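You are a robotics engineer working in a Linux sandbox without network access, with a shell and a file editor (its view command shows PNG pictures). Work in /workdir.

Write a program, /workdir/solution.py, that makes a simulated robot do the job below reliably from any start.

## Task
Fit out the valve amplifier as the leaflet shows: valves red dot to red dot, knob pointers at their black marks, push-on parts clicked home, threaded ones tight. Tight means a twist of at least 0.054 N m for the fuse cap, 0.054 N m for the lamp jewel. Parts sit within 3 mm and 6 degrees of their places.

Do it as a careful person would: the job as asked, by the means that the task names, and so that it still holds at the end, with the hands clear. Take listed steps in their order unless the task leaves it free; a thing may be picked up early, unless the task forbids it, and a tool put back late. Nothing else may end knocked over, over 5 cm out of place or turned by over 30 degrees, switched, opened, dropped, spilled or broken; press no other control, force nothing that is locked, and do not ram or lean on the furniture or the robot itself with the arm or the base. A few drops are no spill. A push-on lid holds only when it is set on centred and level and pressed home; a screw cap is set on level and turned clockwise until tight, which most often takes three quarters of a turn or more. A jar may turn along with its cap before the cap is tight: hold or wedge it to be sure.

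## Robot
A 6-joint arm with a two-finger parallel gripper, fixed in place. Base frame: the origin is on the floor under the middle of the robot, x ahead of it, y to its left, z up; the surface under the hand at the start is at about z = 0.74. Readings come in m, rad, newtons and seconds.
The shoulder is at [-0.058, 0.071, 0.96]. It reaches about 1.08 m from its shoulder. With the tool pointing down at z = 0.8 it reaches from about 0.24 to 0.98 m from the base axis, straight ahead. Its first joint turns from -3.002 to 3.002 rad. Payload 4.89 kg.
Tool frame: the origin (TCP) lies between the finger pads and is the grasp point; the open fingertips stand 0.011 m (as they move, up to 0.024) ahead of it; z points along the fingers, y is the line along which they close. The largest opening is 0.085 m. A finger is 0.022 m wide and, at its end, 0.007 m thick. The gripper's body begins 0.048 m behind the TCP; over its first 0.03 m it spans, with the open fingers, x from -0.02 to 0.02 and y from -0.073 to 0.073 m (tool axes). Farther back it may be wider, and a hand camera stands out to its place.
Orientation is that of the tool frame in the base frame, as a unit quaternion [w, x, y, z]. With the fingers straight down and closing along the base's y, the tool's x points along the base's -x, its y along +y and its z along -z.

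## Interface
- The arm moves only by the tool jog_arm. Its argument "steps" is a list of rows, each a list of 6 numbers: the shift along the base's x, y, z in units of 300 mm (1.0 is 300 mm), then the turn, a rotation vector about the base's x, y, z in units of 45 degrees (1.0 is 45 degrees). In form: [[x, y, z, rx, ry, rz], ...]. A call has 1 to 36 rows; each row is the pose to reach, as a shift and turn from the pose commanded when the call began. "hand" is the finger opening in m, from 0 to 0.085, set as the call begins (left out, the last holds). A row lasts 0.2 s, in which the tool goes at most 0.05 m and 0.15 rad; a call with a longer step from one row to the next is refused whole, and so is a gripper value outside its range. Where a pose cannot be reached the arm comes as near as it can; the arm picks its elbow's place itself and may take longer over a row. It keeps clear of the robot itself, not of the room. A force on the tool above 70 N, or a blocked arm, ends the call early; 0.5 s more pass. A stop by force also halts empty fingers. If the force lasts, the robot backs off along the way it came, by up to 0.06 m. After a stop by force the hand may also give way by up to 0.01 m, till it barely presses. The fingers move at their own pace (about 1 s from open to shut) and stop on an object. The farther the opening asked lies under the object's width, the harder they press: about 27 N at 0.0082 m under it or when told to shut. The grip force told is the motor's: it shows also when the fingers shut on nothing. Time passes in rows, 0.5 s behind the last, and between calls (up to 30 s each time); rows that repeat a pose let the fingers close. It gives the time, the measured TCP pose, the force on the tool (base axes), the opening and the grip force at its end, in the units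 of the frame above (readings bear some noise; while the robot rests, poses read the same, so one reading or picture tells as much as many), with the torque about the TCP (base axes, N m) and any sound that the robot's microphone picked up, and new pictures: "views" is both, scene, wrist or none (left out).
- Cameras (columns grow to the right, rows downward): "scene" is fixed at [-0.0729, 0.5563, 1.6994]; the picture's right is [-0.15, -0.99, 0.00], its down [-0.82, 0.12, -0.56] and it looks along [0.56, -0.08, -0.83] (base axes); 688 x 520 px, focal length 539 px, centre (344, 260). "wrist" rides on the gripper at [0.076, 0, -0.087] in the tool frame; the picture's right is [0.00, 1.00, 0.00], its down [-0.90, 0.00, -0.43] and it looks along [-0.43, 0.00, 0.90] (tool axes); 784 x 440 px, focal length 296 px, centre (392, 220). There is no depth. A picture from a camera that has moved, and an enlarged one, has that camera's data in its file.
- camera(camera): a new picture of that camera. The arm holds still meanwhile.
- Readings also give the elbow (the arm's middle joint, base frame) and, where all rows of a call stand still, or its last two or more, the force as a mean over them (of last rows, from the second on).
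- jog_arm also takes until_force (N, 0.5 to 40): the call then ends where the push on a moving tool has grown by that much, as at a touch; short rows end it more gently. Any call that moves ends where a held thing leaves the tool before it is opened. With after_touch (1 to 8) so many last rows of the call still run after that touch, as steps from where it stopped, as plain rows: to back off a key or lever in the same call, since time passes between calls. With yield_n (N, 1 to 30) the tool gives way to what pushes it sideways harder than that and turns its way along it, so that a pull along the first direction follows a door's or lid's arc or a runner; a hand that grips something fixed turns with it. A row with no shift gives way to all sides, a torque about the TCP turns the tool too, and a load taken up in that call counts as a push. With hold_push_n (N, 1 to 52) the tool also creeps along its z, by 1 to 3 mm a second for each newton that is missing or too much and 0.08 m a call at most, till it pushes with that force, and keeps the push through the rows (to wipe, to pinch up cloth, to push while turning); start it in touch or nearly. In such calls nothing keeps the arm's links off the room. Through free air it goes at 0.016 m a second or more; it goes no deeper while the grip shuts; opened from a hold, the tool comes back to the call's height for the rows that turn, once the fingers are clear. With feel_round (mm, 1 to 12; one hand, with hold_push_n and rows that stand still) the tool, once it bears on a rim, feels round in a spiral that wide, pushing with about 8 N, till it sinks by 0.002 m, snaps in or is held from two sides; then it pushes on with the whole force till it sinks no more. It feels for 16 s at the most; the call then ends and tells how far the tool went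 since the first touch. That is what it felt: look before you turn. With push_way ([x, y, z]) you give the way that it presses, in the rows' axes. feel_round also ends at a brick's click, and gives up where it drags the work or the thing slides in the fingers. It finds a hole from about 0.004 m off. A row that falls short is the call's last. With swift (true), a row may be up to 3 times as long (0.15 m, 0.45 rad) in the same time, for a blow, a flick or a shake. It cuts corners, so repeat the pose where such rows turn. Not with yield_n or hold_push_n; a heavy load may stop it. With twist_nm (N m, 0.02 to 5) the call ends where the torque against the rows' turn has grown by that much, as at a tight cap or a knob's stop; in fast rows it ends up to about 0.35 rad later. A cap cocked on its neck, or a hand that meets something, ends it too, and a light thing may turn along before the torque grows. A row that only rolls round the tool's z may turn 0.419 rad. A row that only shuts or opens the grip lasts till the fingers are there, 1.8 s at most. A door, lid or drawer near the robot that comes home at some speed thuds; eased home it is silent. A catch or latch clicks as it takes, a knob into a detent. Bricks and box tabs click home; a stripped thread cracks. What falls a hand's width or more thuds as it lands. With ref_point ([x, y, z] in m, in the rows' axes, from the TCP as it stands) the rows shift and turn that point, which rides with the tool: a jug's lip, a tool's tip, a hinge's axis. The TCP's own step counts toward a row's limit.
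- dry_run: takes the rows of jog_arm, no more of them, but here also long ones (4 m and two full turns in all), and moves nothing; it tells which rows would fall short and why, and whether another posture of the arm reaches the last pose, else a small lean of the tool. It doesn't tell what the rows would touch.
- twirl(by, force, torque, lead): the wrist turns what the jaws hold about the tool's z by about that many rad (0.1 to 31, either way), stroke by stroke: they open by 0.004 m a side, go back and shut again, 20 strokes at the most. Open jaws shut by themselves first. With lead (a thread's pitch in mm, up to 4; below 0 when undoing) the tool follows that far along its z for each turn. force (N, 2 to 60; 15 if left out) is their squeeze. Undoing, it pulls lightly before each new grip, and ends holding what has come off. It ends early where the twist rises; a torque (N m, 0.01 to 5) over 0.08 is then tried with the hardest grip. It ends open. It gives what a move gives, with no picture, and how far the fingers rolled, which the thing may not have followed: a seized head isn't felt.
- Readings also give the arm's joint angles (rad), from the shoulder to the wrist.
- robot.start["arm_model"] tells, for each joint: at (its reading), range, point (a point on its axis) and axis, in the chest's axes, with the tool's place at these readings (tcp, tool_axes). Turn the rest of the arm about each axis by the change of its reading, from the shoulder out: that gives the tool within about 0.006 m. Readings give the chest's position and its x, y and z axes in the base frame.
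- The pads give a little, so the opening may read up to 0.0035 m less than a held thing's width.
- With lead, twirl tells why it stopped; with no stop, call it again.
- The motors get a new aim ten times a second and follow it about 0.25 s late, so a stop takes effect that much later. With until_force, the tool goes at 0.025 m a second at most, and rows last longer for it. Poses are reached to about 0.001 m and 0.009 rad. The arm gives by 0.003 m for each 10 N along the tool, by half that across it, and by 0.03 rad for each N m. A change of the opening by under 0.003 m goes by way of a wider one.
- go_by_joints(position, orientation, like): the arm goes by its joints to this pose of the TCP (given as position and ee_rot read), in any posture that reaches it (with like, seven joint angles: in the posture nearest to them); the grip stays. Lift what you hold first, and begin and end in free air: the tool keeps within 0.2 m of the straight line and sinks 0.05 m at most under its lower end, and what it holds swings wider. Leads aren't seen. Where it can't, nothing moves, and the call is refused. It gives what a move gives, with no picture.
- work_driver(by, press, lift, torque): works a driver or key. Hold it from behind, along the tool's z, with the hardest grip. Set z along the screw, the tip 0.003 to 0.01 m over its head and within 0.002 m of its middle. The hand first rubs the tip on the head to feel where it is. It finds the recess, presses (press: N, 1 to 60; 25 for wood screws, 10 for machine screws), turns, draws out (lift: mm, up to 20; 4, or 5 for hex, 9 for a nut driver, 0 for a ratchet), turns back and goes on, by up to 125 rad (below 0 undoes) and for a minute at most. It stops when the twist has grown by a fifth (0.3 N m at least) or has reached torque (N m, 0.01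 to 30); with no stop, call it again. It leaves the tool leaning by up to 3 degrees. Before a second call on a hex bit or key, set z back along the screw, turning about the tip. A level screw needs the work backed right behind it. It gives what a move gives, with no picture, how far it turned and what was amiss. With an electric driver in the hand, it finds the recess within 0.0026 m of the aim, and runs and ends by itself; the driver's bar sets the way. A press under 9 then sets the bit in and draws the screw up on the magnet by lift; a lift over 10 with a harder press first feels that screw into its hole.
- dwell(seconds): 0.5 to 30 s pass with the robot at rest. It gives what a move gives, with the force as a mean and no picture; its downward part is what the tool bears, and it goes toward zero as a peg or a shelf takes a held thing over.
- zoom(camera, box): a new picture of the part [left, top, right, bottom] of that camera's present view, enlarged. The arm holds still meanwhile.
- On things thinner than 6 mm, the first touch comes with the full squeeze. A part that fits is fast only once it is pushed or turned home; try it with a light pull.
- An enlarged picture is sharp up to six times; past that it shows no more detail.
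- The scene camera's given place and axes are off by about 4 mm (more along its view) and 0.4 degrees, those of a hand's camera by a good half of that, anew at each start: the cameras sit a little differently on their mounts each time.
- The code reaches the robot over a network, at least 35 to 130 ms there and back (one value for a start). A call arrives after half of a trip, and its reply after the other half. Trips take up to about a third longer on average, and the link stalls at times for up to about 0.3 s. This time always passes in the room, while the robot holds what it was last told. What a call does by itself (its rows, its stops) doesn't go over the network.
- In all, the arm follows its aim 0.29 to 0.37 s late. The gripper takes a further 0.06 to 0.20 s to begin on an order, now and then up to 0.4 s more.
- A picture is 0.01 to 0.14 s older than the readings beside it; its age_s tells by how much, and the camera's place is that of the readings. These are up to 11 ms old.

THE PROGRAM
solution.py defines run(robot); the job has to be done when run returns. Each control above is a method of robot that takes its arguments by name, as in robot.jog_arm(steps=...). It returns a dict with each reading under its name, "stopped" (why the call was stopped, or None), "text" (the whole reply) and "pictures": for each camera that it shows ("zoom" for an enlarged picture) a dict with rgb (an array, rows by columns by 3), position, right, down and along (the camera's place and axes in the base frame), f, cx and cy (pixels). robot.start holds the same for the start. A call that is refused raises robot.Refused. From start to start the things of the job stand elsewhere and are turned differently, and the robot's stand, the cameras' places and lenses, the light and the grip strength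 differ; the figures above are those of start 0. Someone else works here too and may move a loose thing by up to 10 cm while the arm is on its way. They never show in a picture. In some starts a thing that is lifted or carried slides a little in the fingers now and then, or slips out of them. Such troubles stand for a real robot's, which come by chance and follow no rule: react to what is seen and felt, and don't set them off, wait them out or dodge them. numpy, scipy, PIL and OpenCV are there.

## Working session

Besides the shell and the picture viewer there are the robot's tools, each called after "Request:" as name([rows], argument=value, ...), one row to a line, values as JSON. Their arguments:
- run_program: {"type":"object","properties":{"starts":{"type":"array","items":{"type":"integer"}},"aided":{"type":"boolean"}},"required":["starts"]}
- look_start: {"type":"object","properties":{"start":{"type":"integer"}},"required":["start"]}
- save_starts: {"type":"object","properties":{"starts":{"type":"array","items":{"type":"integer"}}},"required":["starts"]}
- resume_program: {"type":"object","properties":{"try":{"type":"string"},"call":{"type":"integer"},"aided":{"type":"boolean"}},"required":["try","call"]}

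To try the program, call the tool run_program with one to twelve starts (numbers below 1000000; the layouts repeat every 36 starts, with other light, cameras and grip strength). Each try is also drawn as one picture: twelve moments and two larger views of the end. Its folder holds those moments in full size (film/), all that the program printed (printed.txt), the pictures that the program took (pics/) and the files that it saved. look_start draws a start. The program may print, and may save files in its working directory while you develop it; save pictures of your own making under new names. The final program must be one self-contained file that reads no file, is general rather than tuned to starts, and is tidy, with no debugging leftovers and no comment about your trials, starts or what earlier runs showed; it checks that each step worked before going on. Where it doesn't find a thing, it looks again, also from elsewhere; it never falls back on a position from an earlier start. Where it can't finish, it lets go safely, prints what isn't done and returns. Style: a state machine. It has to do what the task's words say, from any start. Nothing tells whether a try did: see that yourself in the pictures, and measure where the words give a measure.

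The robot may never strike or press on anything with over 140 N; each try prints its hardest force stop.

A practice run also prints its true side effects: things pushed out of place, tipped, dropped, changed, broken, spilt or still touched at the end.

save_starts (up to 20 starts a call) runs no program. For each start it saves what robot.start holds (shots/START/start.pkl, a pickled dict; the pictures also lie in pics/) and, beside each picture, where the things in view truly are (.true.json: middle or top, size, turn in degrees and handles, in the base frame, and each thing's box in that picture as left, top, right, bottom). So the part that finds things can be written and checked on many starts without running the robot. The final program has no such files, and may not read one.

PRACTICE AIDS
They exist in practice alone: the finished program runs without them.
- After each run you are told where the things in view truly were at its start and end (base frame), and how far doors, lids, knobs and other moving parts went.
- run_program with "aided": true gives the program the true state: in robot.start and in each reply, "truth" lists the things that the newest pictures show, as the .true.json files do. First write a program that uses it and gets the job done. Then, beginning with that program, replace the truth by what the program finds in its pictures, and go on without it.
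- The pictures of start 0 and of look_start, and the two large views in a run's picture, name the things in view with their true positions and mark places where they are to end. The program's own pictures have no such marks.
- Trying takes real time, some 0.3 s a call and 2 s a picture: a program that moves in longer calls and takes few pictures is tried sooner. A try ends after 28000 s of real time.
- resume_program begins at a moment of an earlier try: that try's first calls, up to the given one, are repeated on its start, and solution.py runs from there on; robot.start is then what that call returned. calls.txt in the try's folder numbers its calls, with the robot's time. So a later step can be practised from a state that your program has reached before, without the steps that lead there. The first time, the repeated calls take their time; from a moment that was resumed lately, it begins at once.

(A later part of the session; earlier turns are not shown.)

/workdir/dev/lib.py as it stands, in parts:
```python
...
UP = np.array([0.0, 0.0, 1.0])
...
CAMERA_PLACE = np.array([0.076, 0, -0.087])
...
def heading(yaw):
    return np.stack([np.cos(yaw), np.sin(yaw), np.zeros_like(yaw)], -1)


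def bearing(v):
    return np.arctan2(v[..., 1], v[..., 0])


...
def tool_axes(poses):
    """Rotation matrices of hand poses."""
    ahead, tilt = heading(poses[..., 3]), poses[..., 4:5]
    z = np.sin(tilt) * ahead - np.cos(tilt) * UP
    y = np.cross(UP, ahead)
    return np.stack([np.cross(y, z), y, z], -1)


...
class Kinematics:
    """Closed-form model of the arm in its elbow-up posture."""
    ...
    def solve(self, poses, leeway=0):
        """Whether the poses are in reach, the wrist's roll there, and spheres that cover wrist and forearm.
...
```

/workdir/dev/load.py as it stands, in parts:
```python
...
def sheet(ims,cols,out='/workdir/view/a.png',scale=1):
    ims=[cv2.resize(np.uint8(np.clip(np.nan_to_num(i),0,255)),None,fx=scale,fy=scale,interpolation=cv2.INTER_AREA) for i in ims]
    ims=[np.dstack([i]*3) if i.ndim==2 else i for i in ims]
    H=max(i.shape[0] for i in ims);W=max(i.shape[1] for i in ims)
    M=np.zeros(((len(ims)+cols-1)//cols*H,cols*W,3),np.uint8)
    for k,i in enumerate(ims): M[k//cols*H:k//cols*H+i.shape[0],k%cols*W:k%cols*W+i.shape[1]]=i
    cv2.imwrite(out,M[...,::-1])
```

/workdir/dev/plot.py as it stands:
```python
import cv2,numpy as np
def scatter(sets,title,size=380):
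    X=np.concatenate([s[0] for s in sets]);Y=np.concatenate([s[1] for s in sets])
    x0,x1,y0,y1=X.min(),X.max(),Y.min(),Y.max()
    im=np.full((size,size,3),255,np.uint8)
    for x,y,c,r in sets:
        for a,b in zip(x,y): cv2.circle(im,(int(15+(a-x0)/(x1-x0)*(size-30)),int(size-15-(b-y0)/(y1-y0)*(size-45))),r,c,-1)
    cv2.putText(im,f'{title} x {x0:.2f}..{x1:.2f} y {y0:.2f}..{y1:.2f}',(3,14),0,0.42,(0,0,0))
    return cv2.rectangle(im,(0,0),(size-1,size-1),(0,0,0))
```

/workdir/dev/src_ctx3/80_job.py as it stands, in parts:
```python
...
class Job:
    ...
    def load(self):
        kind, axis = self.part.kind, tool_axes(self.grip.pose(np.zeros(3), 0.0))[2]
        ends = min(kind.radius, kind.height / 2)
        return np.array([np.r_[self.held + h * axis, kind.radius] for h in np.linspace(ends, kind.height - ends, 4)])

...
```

View /workdir/view/a.png

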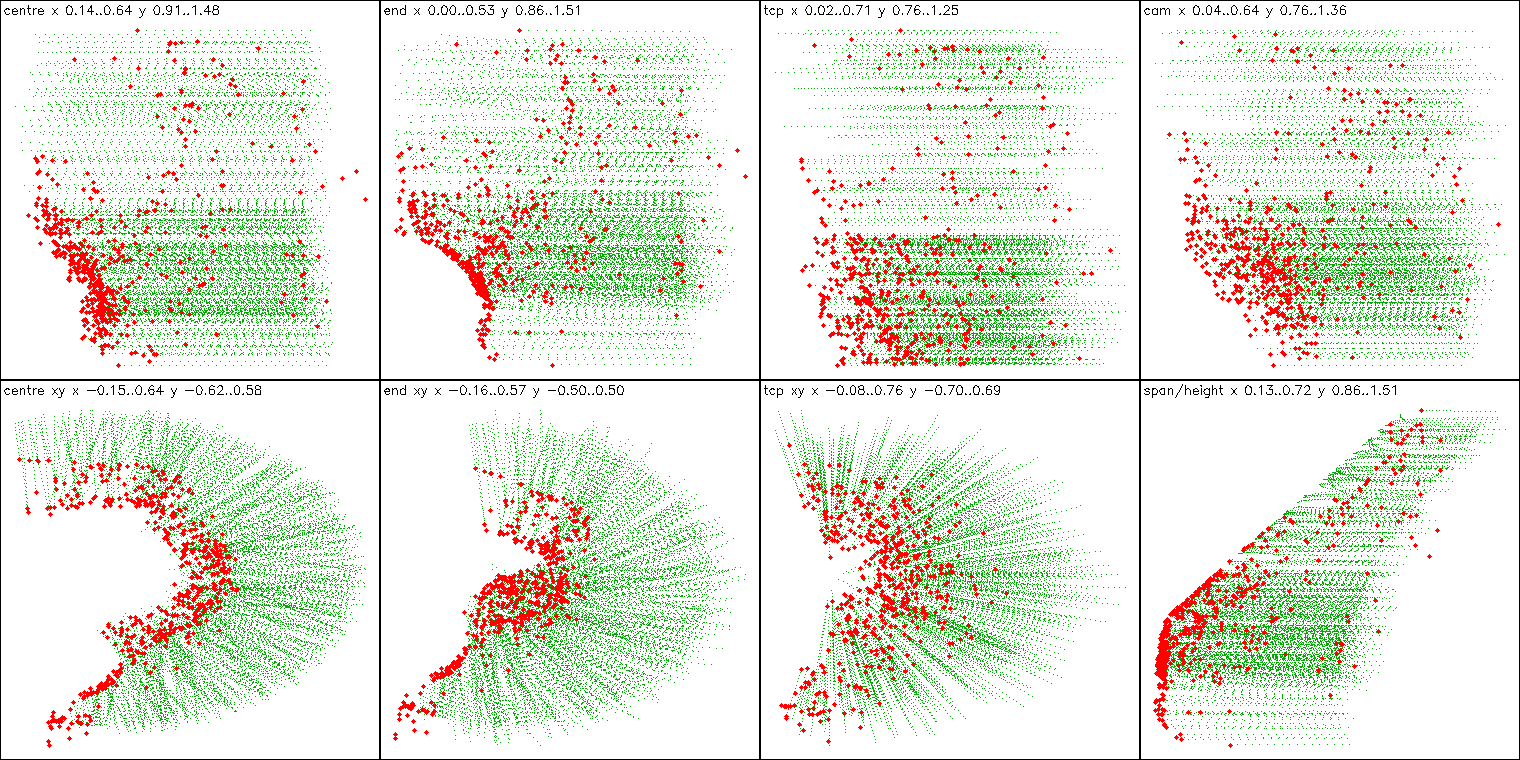

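```bash
cd /workdir/dev && python3 - <<'E'
from load import *
from plot import scatter
bad,good,S=pickle.load(open('dry_sets.pkl','rb'))
kin=Kinematics.__new__(Kinematics); kin.shoulder=S
rad=lambda p:np.linalg.norm((p-S)[:,:2],axis=1)
def feats(P):
    ok,roll,pts=kin.solve(P); centre=pts[:,1]; end=pts[:,4]; elbow=end+(pts[:,6]-end)/0.2
    out=centre-S; j1=bearing(out)-np.arcsin(np.minimum(1,0.134/rad(centre))); A=heading(j1)
    al=lambda p:np.sum((p-S)*A,1)
    span=np.linalg.norm(end-S,axis=1)
    return {'j1/end along':(j1,al(end)),'j1/span':(j1,span),'j1/elbow along':(j1,al(elbow)),'j1/end z':(j1,end[:,2]),'elbow xy':elbow.T[:2],'end along/z':(al(end),end[:,2]),'centre along/z':(al(centre),centre[:,2]),'j1/elbow z':(j1,elbow[:,2])}
G,B=feats(good),feats(bad)
sheet([scatter([(*G[k],(0,170,0),0),(*B[k],(255,0,0),2)],k) for k in G],4)
E
python3 -c "
import pickle;d=pickle.load(open('/workdir/shots/0/start.pkl','rb'));print(d['arm_model']);print(d['text'][:1500])"
```

```text
{'at': [1.02817, -0.06824, 0.0, 1.85895, 1.79071, 1.5708, 1.028], 'range': [[-2.96706, 2.96706], [-1.65806, 1.95477], [0.0, 0.0], [0.03491, 2.86234], [-1.15192, 4.76475], [-2.96706, 2.96706], [-3.05433, 3.05433]], 'point': [[0.06, 0.0, 0.0], [-0.0582, 0.0713, 0.0], [-0.0582, 0.0713, 0.0], [0.039, -0.0212, 0.424], [0.2366, 0.3064, 0.3385], [0.1279, 0.372, 0.3385], [0.1795, 0.4576, 0.2385]], 'axis': [[0.0, 0.0, 1.0], [-0.8563, 0.5165, 0.0], [0.0, 0.0, 0.0], [-0.8563, 0.5165, 0.0], [0.8563, -0.5165, 0.0], [-0.5165, -0.8563, 0.0], [0.0, 0.0, -1.0]], 'slides': [False, False, False, False, False, False, False], 'tcp': [0.1795, 0.4576, 0.0964], 'tool_axes': [[-1.0, 0.0, 0.0], [0.0, 1.0, 0.0], [0.0, 0.0, -1.0]]}
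time: 0.0
position: [0.1795, 0.4575, 1.0564]
ee_rot: [0.0, 0.0, 1.0, 0.0]
force: [-0.5, 0.1, 0.6]
ft_torque: [-0.02, 0.03, 0.01]
grip_width: 0.0853
gripper_force: 0.0
joint angles: [1.028, -0.068, 0.0, 1.859, 1.791, 1.571, 1.028]
elbow: [0.0405, -0.0229, 1.3844]
chest position: [0.0, 0.0, 0.96]
chest axes: [[1.0, 0.0, 0.0], [0.0, 1.0, 0.0], [0.0, 0.0, 1.0]]
```

View /workdir/view/a.png

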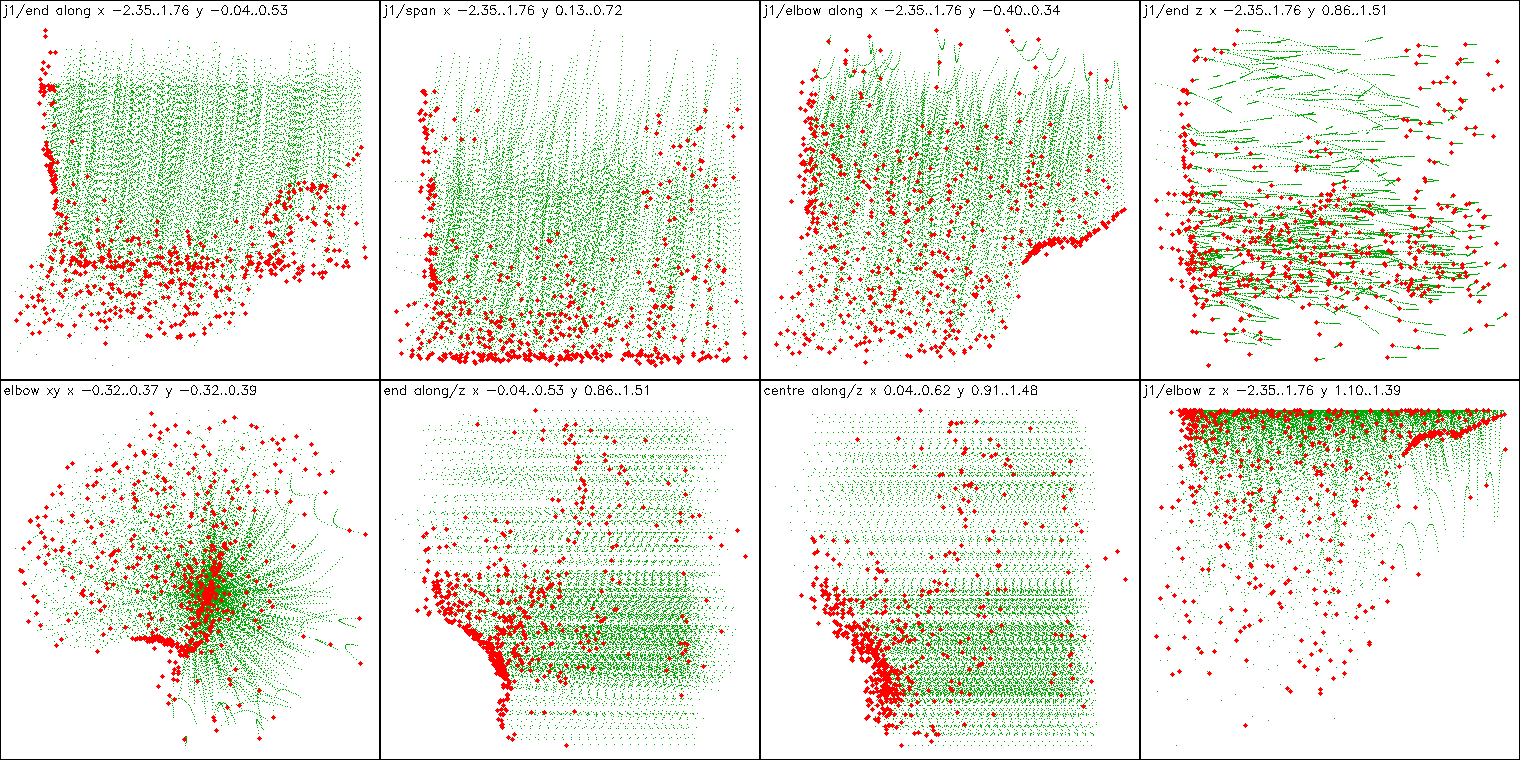

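View /workdir/runs/017_start191/film.png

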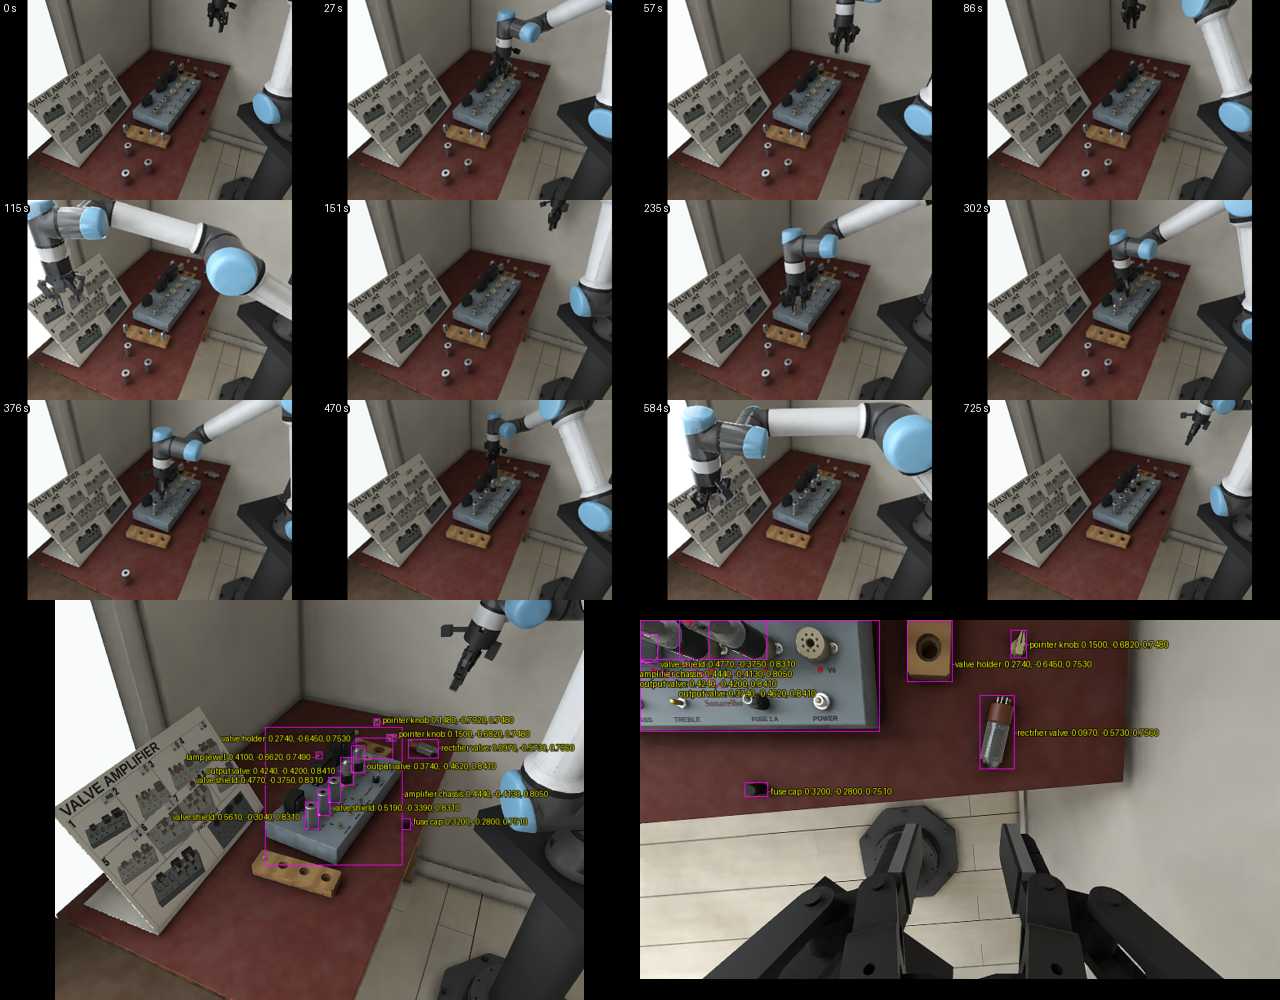

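```bash
cd /workdir/dev && cat > t_dry2.py <<'E'
from load import *
from plot import scatter
from scipy.optimize import minimize
bad,good,S=pickle.load(open('dry_sets.pkl','rb'))
kin=Kinematics.__new__(Kinematics); kin.shoulder=S
rad=lambda p:np.linalg.norm((p-S)[:,:2],axis=1)
def links(P):
    ok,roll,pts=kin.solve(P); centre=pts[:,1]; end=pts[:,4]; elbow=end+(pts[:,6]-end)/0.2
    j1=bearing(centre-S)-np.arcsin(np.minimum(1,0.134/rad(centre))); A=heading(j1); Lf=np.cross(UP,A)
    return dict(j1=j1,A=A,L=Lf,centre=centre,end=end,elbow=elbow,span=np.linalg.norm(end-S,axis=1),P=P,along=np.sum((end-S)*A,1))
def seg(p,a,b):
    a,b=a[:,:2],b[:,:2]; d=b-a; t=np.clip(np.sum((p-a)*d,1)/np.maximum(np.sum(d*d,1),1e-9),0,1); return np.linalg.norm(a+t[:,None]*d-p,axis=1)
def dists(p,k):
    return np.stack([seg(p,S+0.138*k['L'],k['elbow']+0.138*k['L']),seg(p,k['elbow'],k['end']),seg(p,k['elbow'],k['elbow']+0.138*k['L'])],1)
G,B=links(good),links(bad)
if __name__=='__main__':
    sel=(B['span']>0.175)&((B['j1']<-1.85)&(B['along']>0.2)|(B['j1']>0.6)&(B['along']>0.17))
    Bs={k:v[sel] for k,v in B.items()}; print(sel.sum())
    def cost(x):
        b=(dists(x[:2],Bs)-x[2:]).min(1); g=(dists(x[:2],G)-x[2:]).min(1)
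        return np.sum(np.minimum(np.maximum(b,0),0.02))+np.sum(np.maximum(-g,0))
    best=min((minimize(cost,np.r_[x,y,0.12,0.1,0.1],method='Nelder-Mead',options=dict(maxfev=900)) for x,y in ((-.15,-.2),(-.2,-.15),(-.1,-.15))),key=lambda r:r.fun)
    x=best.x; print(x,best.fun)
    b=(dists(x[:2],Bs)-x[2:]); print(np.round(np.percentile(b.min(1),[0,5,25,50,75,90,95,100]),3),np.bincount(b.argmin(1))); g=(dists(x[:2],G)-x[2:]).min(1); print(g.min(),(g<0).sum())
    rest=(dists(x[:2],B)-x[2:]).min(1)>0.008
    R={k:v[rest] for k,v in B.items()}
    def feats(k):
        cam=k['P'][:,:3]+tool_axes(k['P'])@CAMERA_PLACE
        return {'j1/span':(k['j1'],k['span']),'end along/z':(k['along'],k['end'][:,2]),'centre r/z':(rad(k['centre']),k['centre'][:,2]),'centre xy':k['centre'].T[:2],'tcp r/z':(rad(k['P'][:,:3]),k['P'][:,2]),'cam r/z':(rad(cam),cam[:,2]),'span/centre r':(k['span'],rad(k['centre'])),'span/cam r':(k['span'],rad(cam))}
    g,b=feats(G),feats(R)
    sheet([scatter([(*g[k],(0,170,0),0),(*b[k],(255,0,0),2)],k) for k in g],4)
E
python3 t_dry2.py
```

```text
147
[-0.0453238  -0.14745097  0.07651386  0.04315861  0.05676647] 0.5555058478146762
[-0.028 -0.015 -0.009 -0.004  0.003  0.012  0.015  0.166] [11 65 71]
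-0.009310234066650012 47
```

View /workdir/view/a.png

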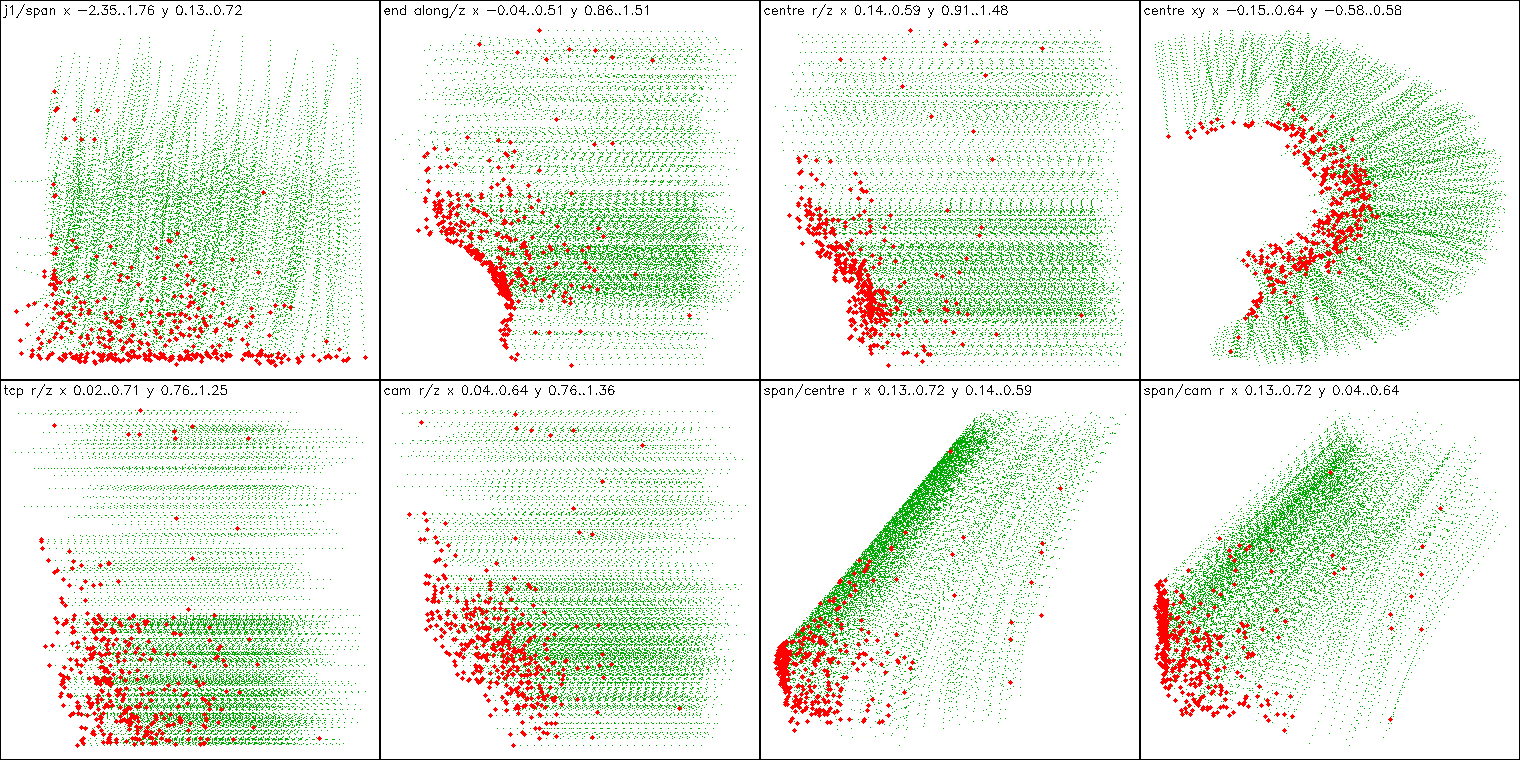

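```bash
cd /workdir/dev && python3 - <<'E'
import pickle,glob,numpy as np
for s in range(0,36,3):
    d=pickle.load(open(f'/workdir/shots/{s}/start.pkl','rb')); print(s,np.round(d['pictures']['scene']['position'],3),d['chest position'],d['arm_model']['point'][0],d['joint angles'])
E
cat > t_dry3.py <<'E'
from t_dry2 import *
import re
np.set_printoptions(precision=3,suppress=True,linewidth=170)
def seg3(p,a,b):
    d=b-a; t=np.clip(np.sum((p-a)*d,1)/np.maximum(np.sum(d*d,1),1e-9),0,1); return np.linalg.norm(a+t[:,None]*d-p,axis=1)
def F(k,x):
    P=k['P']; ax=tool_axes(P); cam=P[:,:3]+ax@np.array([0.08,0,-0.1]); a,b=S+0.138*k['L'],k['elbow']+0.138*k['L']
    z=ax[...,2]
    pts=[k['centre'],k['centre']+0.07*z,k['centre']+0.14*z,cam,P[:,:3]]
    f=[dists(x,k)[:,i] for i in range(3)]+[k['span']]
    f+=[np.min([seg3(p,a,b) for p in pts[:3]],0),seg3(cam,a,b),seg3(P[:,:3],a,b)]
    col=lambda p:seg3(p,np.tile(S-UP,(len(p),1)),np.tile(S,(len(p),1)))
    f+=[np.min([col(p) for p in pts[:3]],0),col(cam),col(P[:,:3])]
    f+=[seg3(cam,k['elbow'],k['end']),np.min([seg3(p,k['elbow'],k['end']) for p in pts[1:3]],0),np.min([np.linalg.norm(p[:,:2]-x,axis=1) for p in pts],0)]
    return np.stack(f,1)
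names='pole-upper pole-fore pole-elbow span hand-upper cam-upper tcp-upper hand-col cam-col tcp-col cam-fore hand-fore pole-hand'.split()
x=np.array([-0.05,-0.15])
g,b=F(G,x),F(B,x)
th=np.percentile(g,0.1,0)
for n,t,m,c in zip(names,th,g.min(0),(b<th+0.012).sum(0)): print(n,round(t,3),round(m,3),c)
un=(b>th+0.015).all(1); print(un.sum())
for i in np.flatnonzero(un)[:40]: print(B['P'][i],round(B['j1'][i],2),(B['elbow'][i]+0.138*B['L'][i]),b[i,[0,1,2,3,4,7,9,10]])
E
python3 t_dry3.py
```

```text
0 [-0.073  0.556  1.699] [0.0, 0.0, 0.96] [0.06, 0.0, 0.0] [1.028, -0.068, 0.0, 1.859, 1.791, 1.571, 1.028]
3 [0.44  0.379 1.495] [0.0, 0.0, 0.9599] [0.06, 0.0, 0.0] [-1.127, -0.19, 0.0, 1.806, 1.616, 1.571, -1.129]
6 [-0.409  0.594  1.148] [-0.0, -0.0, 0.96] [0.06, 0.0, 0.0] [1.155, 0.3, 0.0, 1.557, 1.857, 1.571, 1.155]
9 [-0.003  0.777  1.594] [-0.0002, 0.0, 0.9599] [0.06, 0.0, 0.0] [-0.377, -0.019, 0.0, 1.669, 1.649, 1.571, -0.377]
12 [-0.202  0.534  1.642] [-0.0001, 0.0001, 0.96] [0.06, 0.0, 0.0] [-0.44, -0.045, 0.0, 1.691, 1.648, 1.571, -0.44]
15 [0.284 0.338 1.597] [0.0002, -0.0001, 0.96] [0.06, 0.0, 0.0] [-1.41, 0.194, 0.0, 1.468, 1.663, 1.571, -1.41]
18 [0.614 0.436 1.635] [0.0, 0.0001, 0.9597] [0.06, 0.0, 0.0] [-0.316, 0.108, 0.0, 1.576, 1.684, 1.571, -0.316]
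21 [0.643 0.585 1.693] [-0.0, -0.0001, 0.96] [0.06, 0.0, 0.0] [-1.098, -0.185, 0.0, 1.97, 1.785, 1.571, -1.098]
24 [-0.166  0.742  1.616] [-0.0001, 0.0001, 0.9603] [0.06, 0.0, 0.0] [0.012, 0.031, 0.0, 1.869, 1.901, 1.571, 0.012]
27 [ 0.3   -0.524  1.631] [-0.0001, -0.0, 0.9602] [0.06, 0.0, 0.0] [-0.005, 0.024, 0.0, 1.758, 1.782, 1.571, -0.005]
30 [ 0.555 -0.11   1.846] [0.0, -0.0001, 0.9601] [0.06, 0.0, 0.0] [0.693, -0.094, 0.0, 1.785, 1.691, 1.571, 0.693]
33 [-0.129  0.736  1.53 ] [0.0, 0.0001, 0.9599] [0.06, 0.0, 0.0] [-0.044, 0.0, 0.0, 1.782, 1.782, 1.571, -0.044]
pole-upper 0.092 0.077 31
pole-fore 0.044 0.037 84
pole-elbow 0.062 0.052 108
span 0.149 0.145 191
hand-upper 0.15 0.14 119
cam-upper 0.106 0.099 66
tcp-upper 0.119 0.108 55
hand-col 0.181 0.162 58
cam-col 0.133 0.109 38
tcp-col 0.125 0.09 46
cam-fore 0.076 0.072 6
hand-fore 0.132 0.131 24
pole-hand 0.098 0.076 5
41
[ 0.093 -0.263  0.801 -1.677 -0.483] -1.88 [ 0.18  -0.078  1.383] [0.241 0.059 0.151 0.28  0.295 0.311 0.265 0.177]
[ 0.115 -0.231  0.811 -1.307 -0.266] -1.79 [0.209 0.033 1.38 ] [0.272 0.075 0.247 0.203 0.243 0.264 0.237 0.161]
[ 0.146 -0.053  1.225 -0.954 -0.562] -1.42 [0.157 0.273 1.3  ] [0.3   0.137 0.408 0.528 0.304 0.383 0.284 0.117]
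[ 0.093  0.162  0.804 -0.834  0.659] 1.31 [-0.079  0.013  1.384] [0.166 0.165 0.15  0.171 0.226 0.209 0.166 0.244]
[ 0.243 -0.327  0.876  0.138  0.681] -1.87 [ 0.203 -0.004  1.383] [0.265 0.061 0.223 0.266 0.295 0.354 0.375 0.263]
[ 0.229 -0.125  0.777 -2.03  -0.89 ] -1.74 [ 0.182 -0.106  1.377] [0.236 0.083 0.117 0.215 0.21  0.237 0.21  0.226]
[ 0.199 -0.296  0.767 -2.573 -0.61 ] -1.88 [ 0.16  -0.14   1.373] [0.21  0.059 0.095 0.264 0.309 0.34  0.327 0.258]
[ 0.163 -0.241  0.803  0.212 -0.407] -1.31 [0.194 0.032 1.385] [0.305 0.144 0.184 0.177 0.263 0.272 0.262 0.138]
[ 0.008 -0.449  0.769 -2.436  0.849] -1.72 [ 0.151 -0.329  1.249] [0.225 0.114 0.171 0.257 0.237 0.342 0.452 0.177]
[ 0.142 -0.245  0.8   -3.035  0.435] -1.37 [0.198 0.013 1.385] [0.297 0.137 0.177 0.178 0.264 0.271 0.259 0.244]
[ 0.055  0.158  0.771  0.926 -0.872] 0.81 [0.029 0.167 1.373] [0.245 0.285 0.285 0.234 0.225 0.224 0.158 0.183]
[ 0.112 -0.317  0.936 -2.039 -0.21 ] -1.87 [0.224 0.065 1.371] [0.266 0.061 0.292 0.335 0.318 0.347 0.321 0.209]
[ 0.264 -0.173  1.213 -2.32  -0.439] -1.57 [0.198 0.213 1.328] [0.29  0.11  0.379 0.528 0.353 0.438 0.368 0.254]
[ 0.12  -0.239  0.797 -1.269 -0.575] -1.67 [ 0.192 -0.069  1.381] [0.255 0.095 0.141 0.282 0.295 0.302 0.246 0.156]
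[ 0.186 -0.314  1.206  0.756  0.628] -1.85 [0.215 0.039 1.378] [0.267 0.065 0.262 0.581 0.377 0.491 0.418 0.267]
[ 0.187 -0.311  1.217 -2.12  -0.157] -1.65 [0.209 0.13  1.361] [0.284 0.098 0.315 0.562 0.416 0.498 0.423 0.227]
[ 0.087 -0.233  0.797 -1.15  -0.224] -1.89 [0.208 0.009 1.382] [0.264 0.062 0.238 0.179 0.24  0.256 0.235 0.151]
[ 0.09  -0.392  0.763 -1.576  0.125] -1.87 [ 0.156 -0.159  1.367] [0.206 0.062 0.08  0.24  0.31  0.365 0.393 0.186]
[ 0.186  0.151  0.764 -1.386  0.822] 0.88 [0.035 0.187 1.365] [0.237 0.315 0.315 0.23  0.288 0.251 0.197 0.238]
[ 0.238 -0.395  0.883 -0.107  0.702] -1.87 [ 0.19  -0.045  1.385] [0.262 0.061 0.182 0.284 0.347 0.393 0.433 0.258]
[ 0.254 -0.187  1.248 -1.704 -0.288] -1.38 [0.164 0.193 1.35 ] [0.302 0.136 0.326 0.579 0.381 0.481 0.395 0.21 ]
[ 0.256 -0.367  0.888 -0.068  0.772] -1.88 [ 0.197 -0.024  1.385] [0.265 0.06  0.203 0.263 0.32  0.37  0.416 0.266]
[ 0.195 -0.089  0.785 -1.157 -0.872] -1.31 [ 0.215 -0.044  1.377] [0.285 0.145 0.149 0.246 0.227 0.231 0.161 0.18 ]
[ 0.063 -0.242  0.766 -1.017 -0.449] -1.81 [ 0.179 -0.097  1.38 ] [0.235 0.072 0.127 0.221 0.288 0.28  0.241 0.131]
[ 0.08  -0.42   0.89  -1.075  0.078] -1.88 [ 0.195 -0.03   1.385] [0.264 0.059 0.198 0.326 0.386 0.415 0.421 0.174]
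[ 0.181  0.096  0.768  0.269 -0.64 ] 0.0 [0.092 0.138 1.384] [0.308 0.207 0.207 0.189 0.212 0.212 0.154 0.168]
[-0.018 -0.616  0.771 -2.038  0.386] -1.89 [ 0.113 -0.277  1.306] [0.195 0.09  0.09  0.426 0.402 0.537 0.621 0.199]
[ 0.037 -0.371  1.224 -0.653 -0.2  ] -1.87 [0.222 0.057 1.373] [0.265 0.06  0.285 0.579 0.446 0.529 0.456 0.149]
[ 0.131 -0.459  0.837 -1.489  0.841] -1.86 [ 0.125 -0.263  1.315] [0.2   0.063 0.085 0.185 0.189 0.288 0.465 0.21 ]
[ 0.243 -0.105  0.765  1.054  0.927] -1.75 [ 0.177 -0.13   1.371] [0.228 0.082 0.101 0.194 0.203 0.227 0.211 0.276]
[ 0.067  0.145  0.823  0.857 -0.852] 0.71 [-0.03   0.104  1.385] [0.255 0.185 0.185 0.234 0.19  0.211 0.146 0.179]
[ 0.117 -0.457  1.077 -0.961  0.309] -1.88 [0.224 0.061 1.371] [0.265 0.06  0.29  0.429 0.442 0.483 0.475 0.193]
[ 0.158 -0.235  0.77  -0.775 -0.195] -1.58 [ 0.198 -0.022  1.385] [0.279 0.108 0.17  0.178 0.258 0.273 0.254 0.151]
[ 0.189  0.069  0.761  0.882 -0.786] 0.26 [0.121 0.159 1.373] [0.293 0.27  0.27  0.206 0.245 0.215 0.146 0.125]
[ 0.166 -0.245  0.817  0.197  0.379] -2.04 [0.238 0.047 1.367] [0.249 0.063 0.307 0.167 0.203 0.261 0.267 0.245]
[ 0.191 -0.196  0.806 -2.072 -0.626] -1.8 [ 0.195 -0.029  1.385] [0.272 0.073 0.189 0.238 0.231 0.269 0.236 0.223]
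[ 0.123 -0.232  0.808 -1.422 -0.886] -1.68 [ 0.184 -0.14   1.366] [0.234 0.094 0.1   0.349 0.314 0.319 0.24  0.167]
[ 0.247 -0.159  1.213 -2.235 -0.792] -1.76 [0.229 0.149 1.346] [0.275 0.08  0.355 0.529 0.308 0.415 0.353 0.224]
[ 0.203 -0.244  0.776 -2.529 -0.436] -1.83 [ 0.189 -0.054  1.385] [0.257 0.068 0.168 0.196 0.253 0.29  0.283 0.254]
[ 0.184 -0.186  0.764 -0.563 -0.298] -1.36 [0.2   0.005 1.384] [0.294 0.138 0.171 0.169 0.245 0.251 0.223 0.143]
```

```bash
cd /workdir/dev && cat > t_dry4.py <<'E'
from t_dry2 import *
np.set_printoptions(precision=3,suppress=True,linewidth=170)
def model(k,mast,rm,rspan,rc,rt,back):
    P=k['P']; ok,roll,pts=kin.solve(P); e,end,Lf=k['elbow'],k['end'],k['L']
    pts=np.concatenate([pts,np.stack([end+0.8*(e-end),e,e+0.07*Lf,e+0.14*Lf],1)],1)
    c1=np.linalg.norm(pts[...,:2]-mast,axis=2).min(1)>rm
    c2=k['span']>rspan
    c3=rad(k['centre'])>rc
    c4=rad(P[:,:3])>rt
    c5=np.sum((e-S)*k['A'],1)>back
    return np.stack([c1,c2,c3,c4,c5],1)
for args in [((-.05,-.15),.075,.19,.3,.28,-.15),((-.06,-.16),.085,.19,.3,.28,-.15),((-.06,-.16),.08,.2,.3,.3,-.12),((-.07,-.17),.09,.19,.3,.3,-.12),((-.07,-.17),.09,.18,.29,.29,-.15),((-.08,-.17),.1,.18,.29,.29,-.15)]:
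    b,g=model(B,*args),model(G,*args)
    j=G['j1'][g.all(1)]
    print(args,'missed',b.all(1).sum(),'good kept',g.all(1).mean().round(2),'j1 min',j.min().round(2),'sole reasons',[(~b[:,i]&np.delete(b,i,1).all(1)).sum() for i in range(5)])
    for i in np.flatnonzero(b.all(1))[:12]: print('    ',B['P'][i],round(B['j1'][i],2),round(B['span'][i],3),round(rad(B['centre'])[i],3),round(rad(B['P'][:,:3])[i],3))
E
python3 t_dry4.py; cat plan_test.py layout.py | head -90
```

```text
((-0.05, -0.15), 0.075, 0.19, 0.3, 0.28, -0.15) missed 4 good kept 0.68 j1 min -1.9 sole reasons [np.int64(121), np.int64(0), np.int64(0), np.int64(10), np.int64(0)]
     [ 0.008 -0.449  0.769 -2.436  0.849] -1.72 0.257 0.342 0.452
     [ 0.187 -0.311  1.217 -2.12  -0.157] -1.65 0.562 0.36 0.336
     [-0.018 -0.616  0.771 -2.038  0.386] -1.89 0.426 0.536 0.621
     [ 0.141 -0.282  0.764  0.383 -0.889] -1.11 0.206 0.331 0.293
((-0.06, -0.16), 0.085, 0.19, 0.3, 0.28, -0.15) missed 3 good kept 0.68 j1 min -1.87 sole reasons [np.int64(122), np.int64(0), np.int64(0), np.int64(11), np.int64(0)]
     [ 0.187 -0.311  1.217 -2.12  -0.157] -1.65 0.562 0.36 0.336
     [-0.018 -0.616  0.771 -2.038  0.386] -1.89 0.426 0.536 0.621
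     [ 0.141 -0.282  0.764  0.383 -0.889] -1.11 0.206 0.331 0.293
((-0.06, -0.16), 0.08, 0.2, 0.3, 0.3, -0.12) missed 3 good kept 0.64 j1 min -1.88 sole reasons [np.int64(85), np.int64(0), np.int64(0), np.int64(12), np.int64(2)]
     [ 0.186 -0.314  1.206  0.756  0.628] -1.85 0.581 0.412 0.338
     [-0.018 -0.616  0.771 -2.038  0.386] -1.89 0.426 0.536 0.621
     [ 0.006  0.298  0.904  2.611 -0.303] 1.52 0.297 0.354 0.303
((-0.07, -0.17), 0.09, 0.19, 0.3, 0.3, -0.12) missed 0 good kept 0.64 j1 min -1.86 sole reasons [np.int64(88), np.int64(0), np.int64(0), np.int64(12), np.int64(3)]
((-0.07, -0.17), 0.09, 0.18, 0.29, 0.29, -0.15) missed 4 good kept 0.68 j1 min -1.86 sole reasons [np.int64(120), np.int64(0), np.int64(0), np.int64(14), np.int64(0)]
     [ 0.212  0.317  1.018 -0.74   0.284] 0.93 0.387 0.377 0.352
     [0.133 0.391 1.114 0.429 0.035] 1.06 0.477 0.393 0.398
     [-0.004  0.462  1.188  2.663  0.831] 0.98 0.485 0.391 0.466
     [ 0.141 -0.282  0.764  0.383 -0.889] -1.11 0.206 0.331 0.293
((-0.08, -0.17), 0.1, 0.18, 0.29, 0.29, -0.15) missed 2 good kept 0.67 j1 min -1.85 sole reasons [np.int64(122), np.int64(0), np.int64(0), np.int64(13), np.int64(0)]
     [0.133 0.391 1.114 0.429 0.035] 1.06 0.477 0.393 0.398
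     [ 0.141 -0.282  0.764  0.383 -0.889] -1.11 0.206 0.331 0.293
from layout import *
import time
def load_of(part,pose):
    s=part.spheres(); return np.c_[(s[:,:3]-pose[:3])@tool_axes(pose),s[:,3]]
for s in map(int,sys.argv[1:]):
    w=world(s); P=Planner(w); out=[]; t0=time.time(); rng=np.random.default_rng(s)
    at=P.viewpoint(w.chassis.origin,0.4,UP,0,0.04,0.1); minc=1
    def go(goal,opening,what,skip=(),load=None):
        global at,minc
        if goal is None: out.append('NOVIEW:'+what); return
        t=time.time(); r=P.route(at,goal,opening,skip,load)
        if r is None: out.append('NOROUTE:'+what)
        else:
            c=w.path_clearance([w.kinematics.unwound(at)[0],*r],opening,skip,load)
            if c<0.003: out.append('tight:%s:%.1f'%(what,c*1000))
        if time.time()-t>2: out.append('slow:%s:%.0f'%(what,time.time()-t))
        at=goal
    def look(target,d,dirn=UP): go(P.viewpoint(target,d,unit(dirn),at[3],0.04,0.1),0.04,'look')
    for kind,xy in STEPS:
        fitted=Part(kind,w.chassis.world(xy,DECK_Z+kind.seat),UP,w.chassis.yaw,True)
        look(w.chassis.world((-0.005,-0.03),DECK_Z),0.3,UP+0.25*heading(w.chassis.yaw-np.pi/2))
        c=[p for p in w.parts if p.kind is kind and not p.fitted]
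        tag=kind.name.split()[0][:2]+kind.name.split()[1][:1]
        if not c: out.append('('+tag+')'); w.parts.append(fitted); continue
        p=min(c,key=lambda part: (not part.upright, np.linalg.norm(part.foot - fitted.foot)))
        for k in range(5):
            look(p.foot+p.axis*kind.height if p.upright else p.middle,0.2)
            t=P.next_transfer(p,fitted)
            if t is None: out.append(tag+':NOPLAN'); w.parts.remove(p); w.parts.append(fitted); break
            # rigid consistency
            a=(p.foot-t.pick[:3])@tool_axes(t.pick); b=(t.result.foot-t.place[:3])@tool_axes(t.place); assert abs(a-b).max()<1e-6,(a,b)
            assert abs(p.axis@tool_axes(t.pick)-t.result.axis@tool_axes(t.place)).max()<1e-6
            go(raised(t.pick,rise_for(p)),t.width+P.slack,'hover'+tag)
            go(raised(t.place,rise_for(t.result)),t.width,'carry'+tag,(p,),load_of(p,t.pick))
            if not t.result.fitted: out.append(tag+(':stage' if p.upright else ':stand' if t.result.upright else ':FLAT'))
            elif t.pick[4] or t.width!=kind.width: out.append(tag+':%d'%round(np.degrees(t.pick[4]))+('L' if t.width!=kind.width else ''))
            was=p; w.parts.remove(p); p=t.result; w.parts.append(p)
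            if p.fitted: break
            if not was.upright: p.yaw=rng.uniform(0,7)
        else: out.append('LOOP')
        if kind.keyed: look(fitted.foot+kind.height*UP,0.2)
    print(s,'%.0fs'%(time.time()-t0),' '.join(out),flush=True)
import json,pickle,numpy as np,sys
sys.path.insert(0,'/workdir')
from solution import *
TABLES=pickle.load(open('/workdir/dev/tables.pkl','rb'))
KINDS={k.name:k for k in (SMALL,SHIELD,OUTPUT,RECTIFIER,FUSE,CAP,JEWEL,KNOB)}
def things(s):
    th={}
    for c in ('scene','wrist'):
        for t in json.load(open(f'/workdir/shots/{s}/pics/000_{c}.true.json'))['things']:
            th[(t['name'],tuple(t['centre']))]=t
    return list(th.values())
def part_of(t):
    k=KINDS[t['name']]; c=np.array(t['centre']); y=np.radians(t['yaw'])
    if t['tilt']>20: return Part(k,c-heading(y-np.pi/2)*k.height/2,heading(y-np.pi/2))
    foot=np.r_[c[:2],t['foot_top_z'][0]]
    if k is KNOB: foot=foot-0.0024*heading(y+np.pi/2)
    return Part(k,foot,yaw=y)
def world(s):
    st=pickle.load(open(f'/workdir/shots/{s}/start.pkl','rb'))
    w=World(Kinematics(st)); cx,cy,_,_,ang=TABLES[s]
    yaw=np.radians(round(ang/45)*45)
    if heading(yaw)[:2]@[cx-0.06,cy]<0: yaw+=np.pi
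    w.table=Frame(np.array([cx,cy,0.74]),yaw); w.table_half=np.array([0.3,0.55])
    w.easel=Frame(w.table.world((0.18,0.27),0.74),yaw)
    for t in things(s):
        c=np.array(t['centre']); y=np.radians(t['yaw'])
        if t['name']=='amplifier chassis': w.chassis=Frame(c,y)
        elif t['name']=='valve holder': w.holders.append(Frame(c,y+np.pi/2))
        elif t['name']=='leaflet': w.easel=Frame(c,y+np.pi/2)
        else: w.parts.append(part_of(t))
    return w
```

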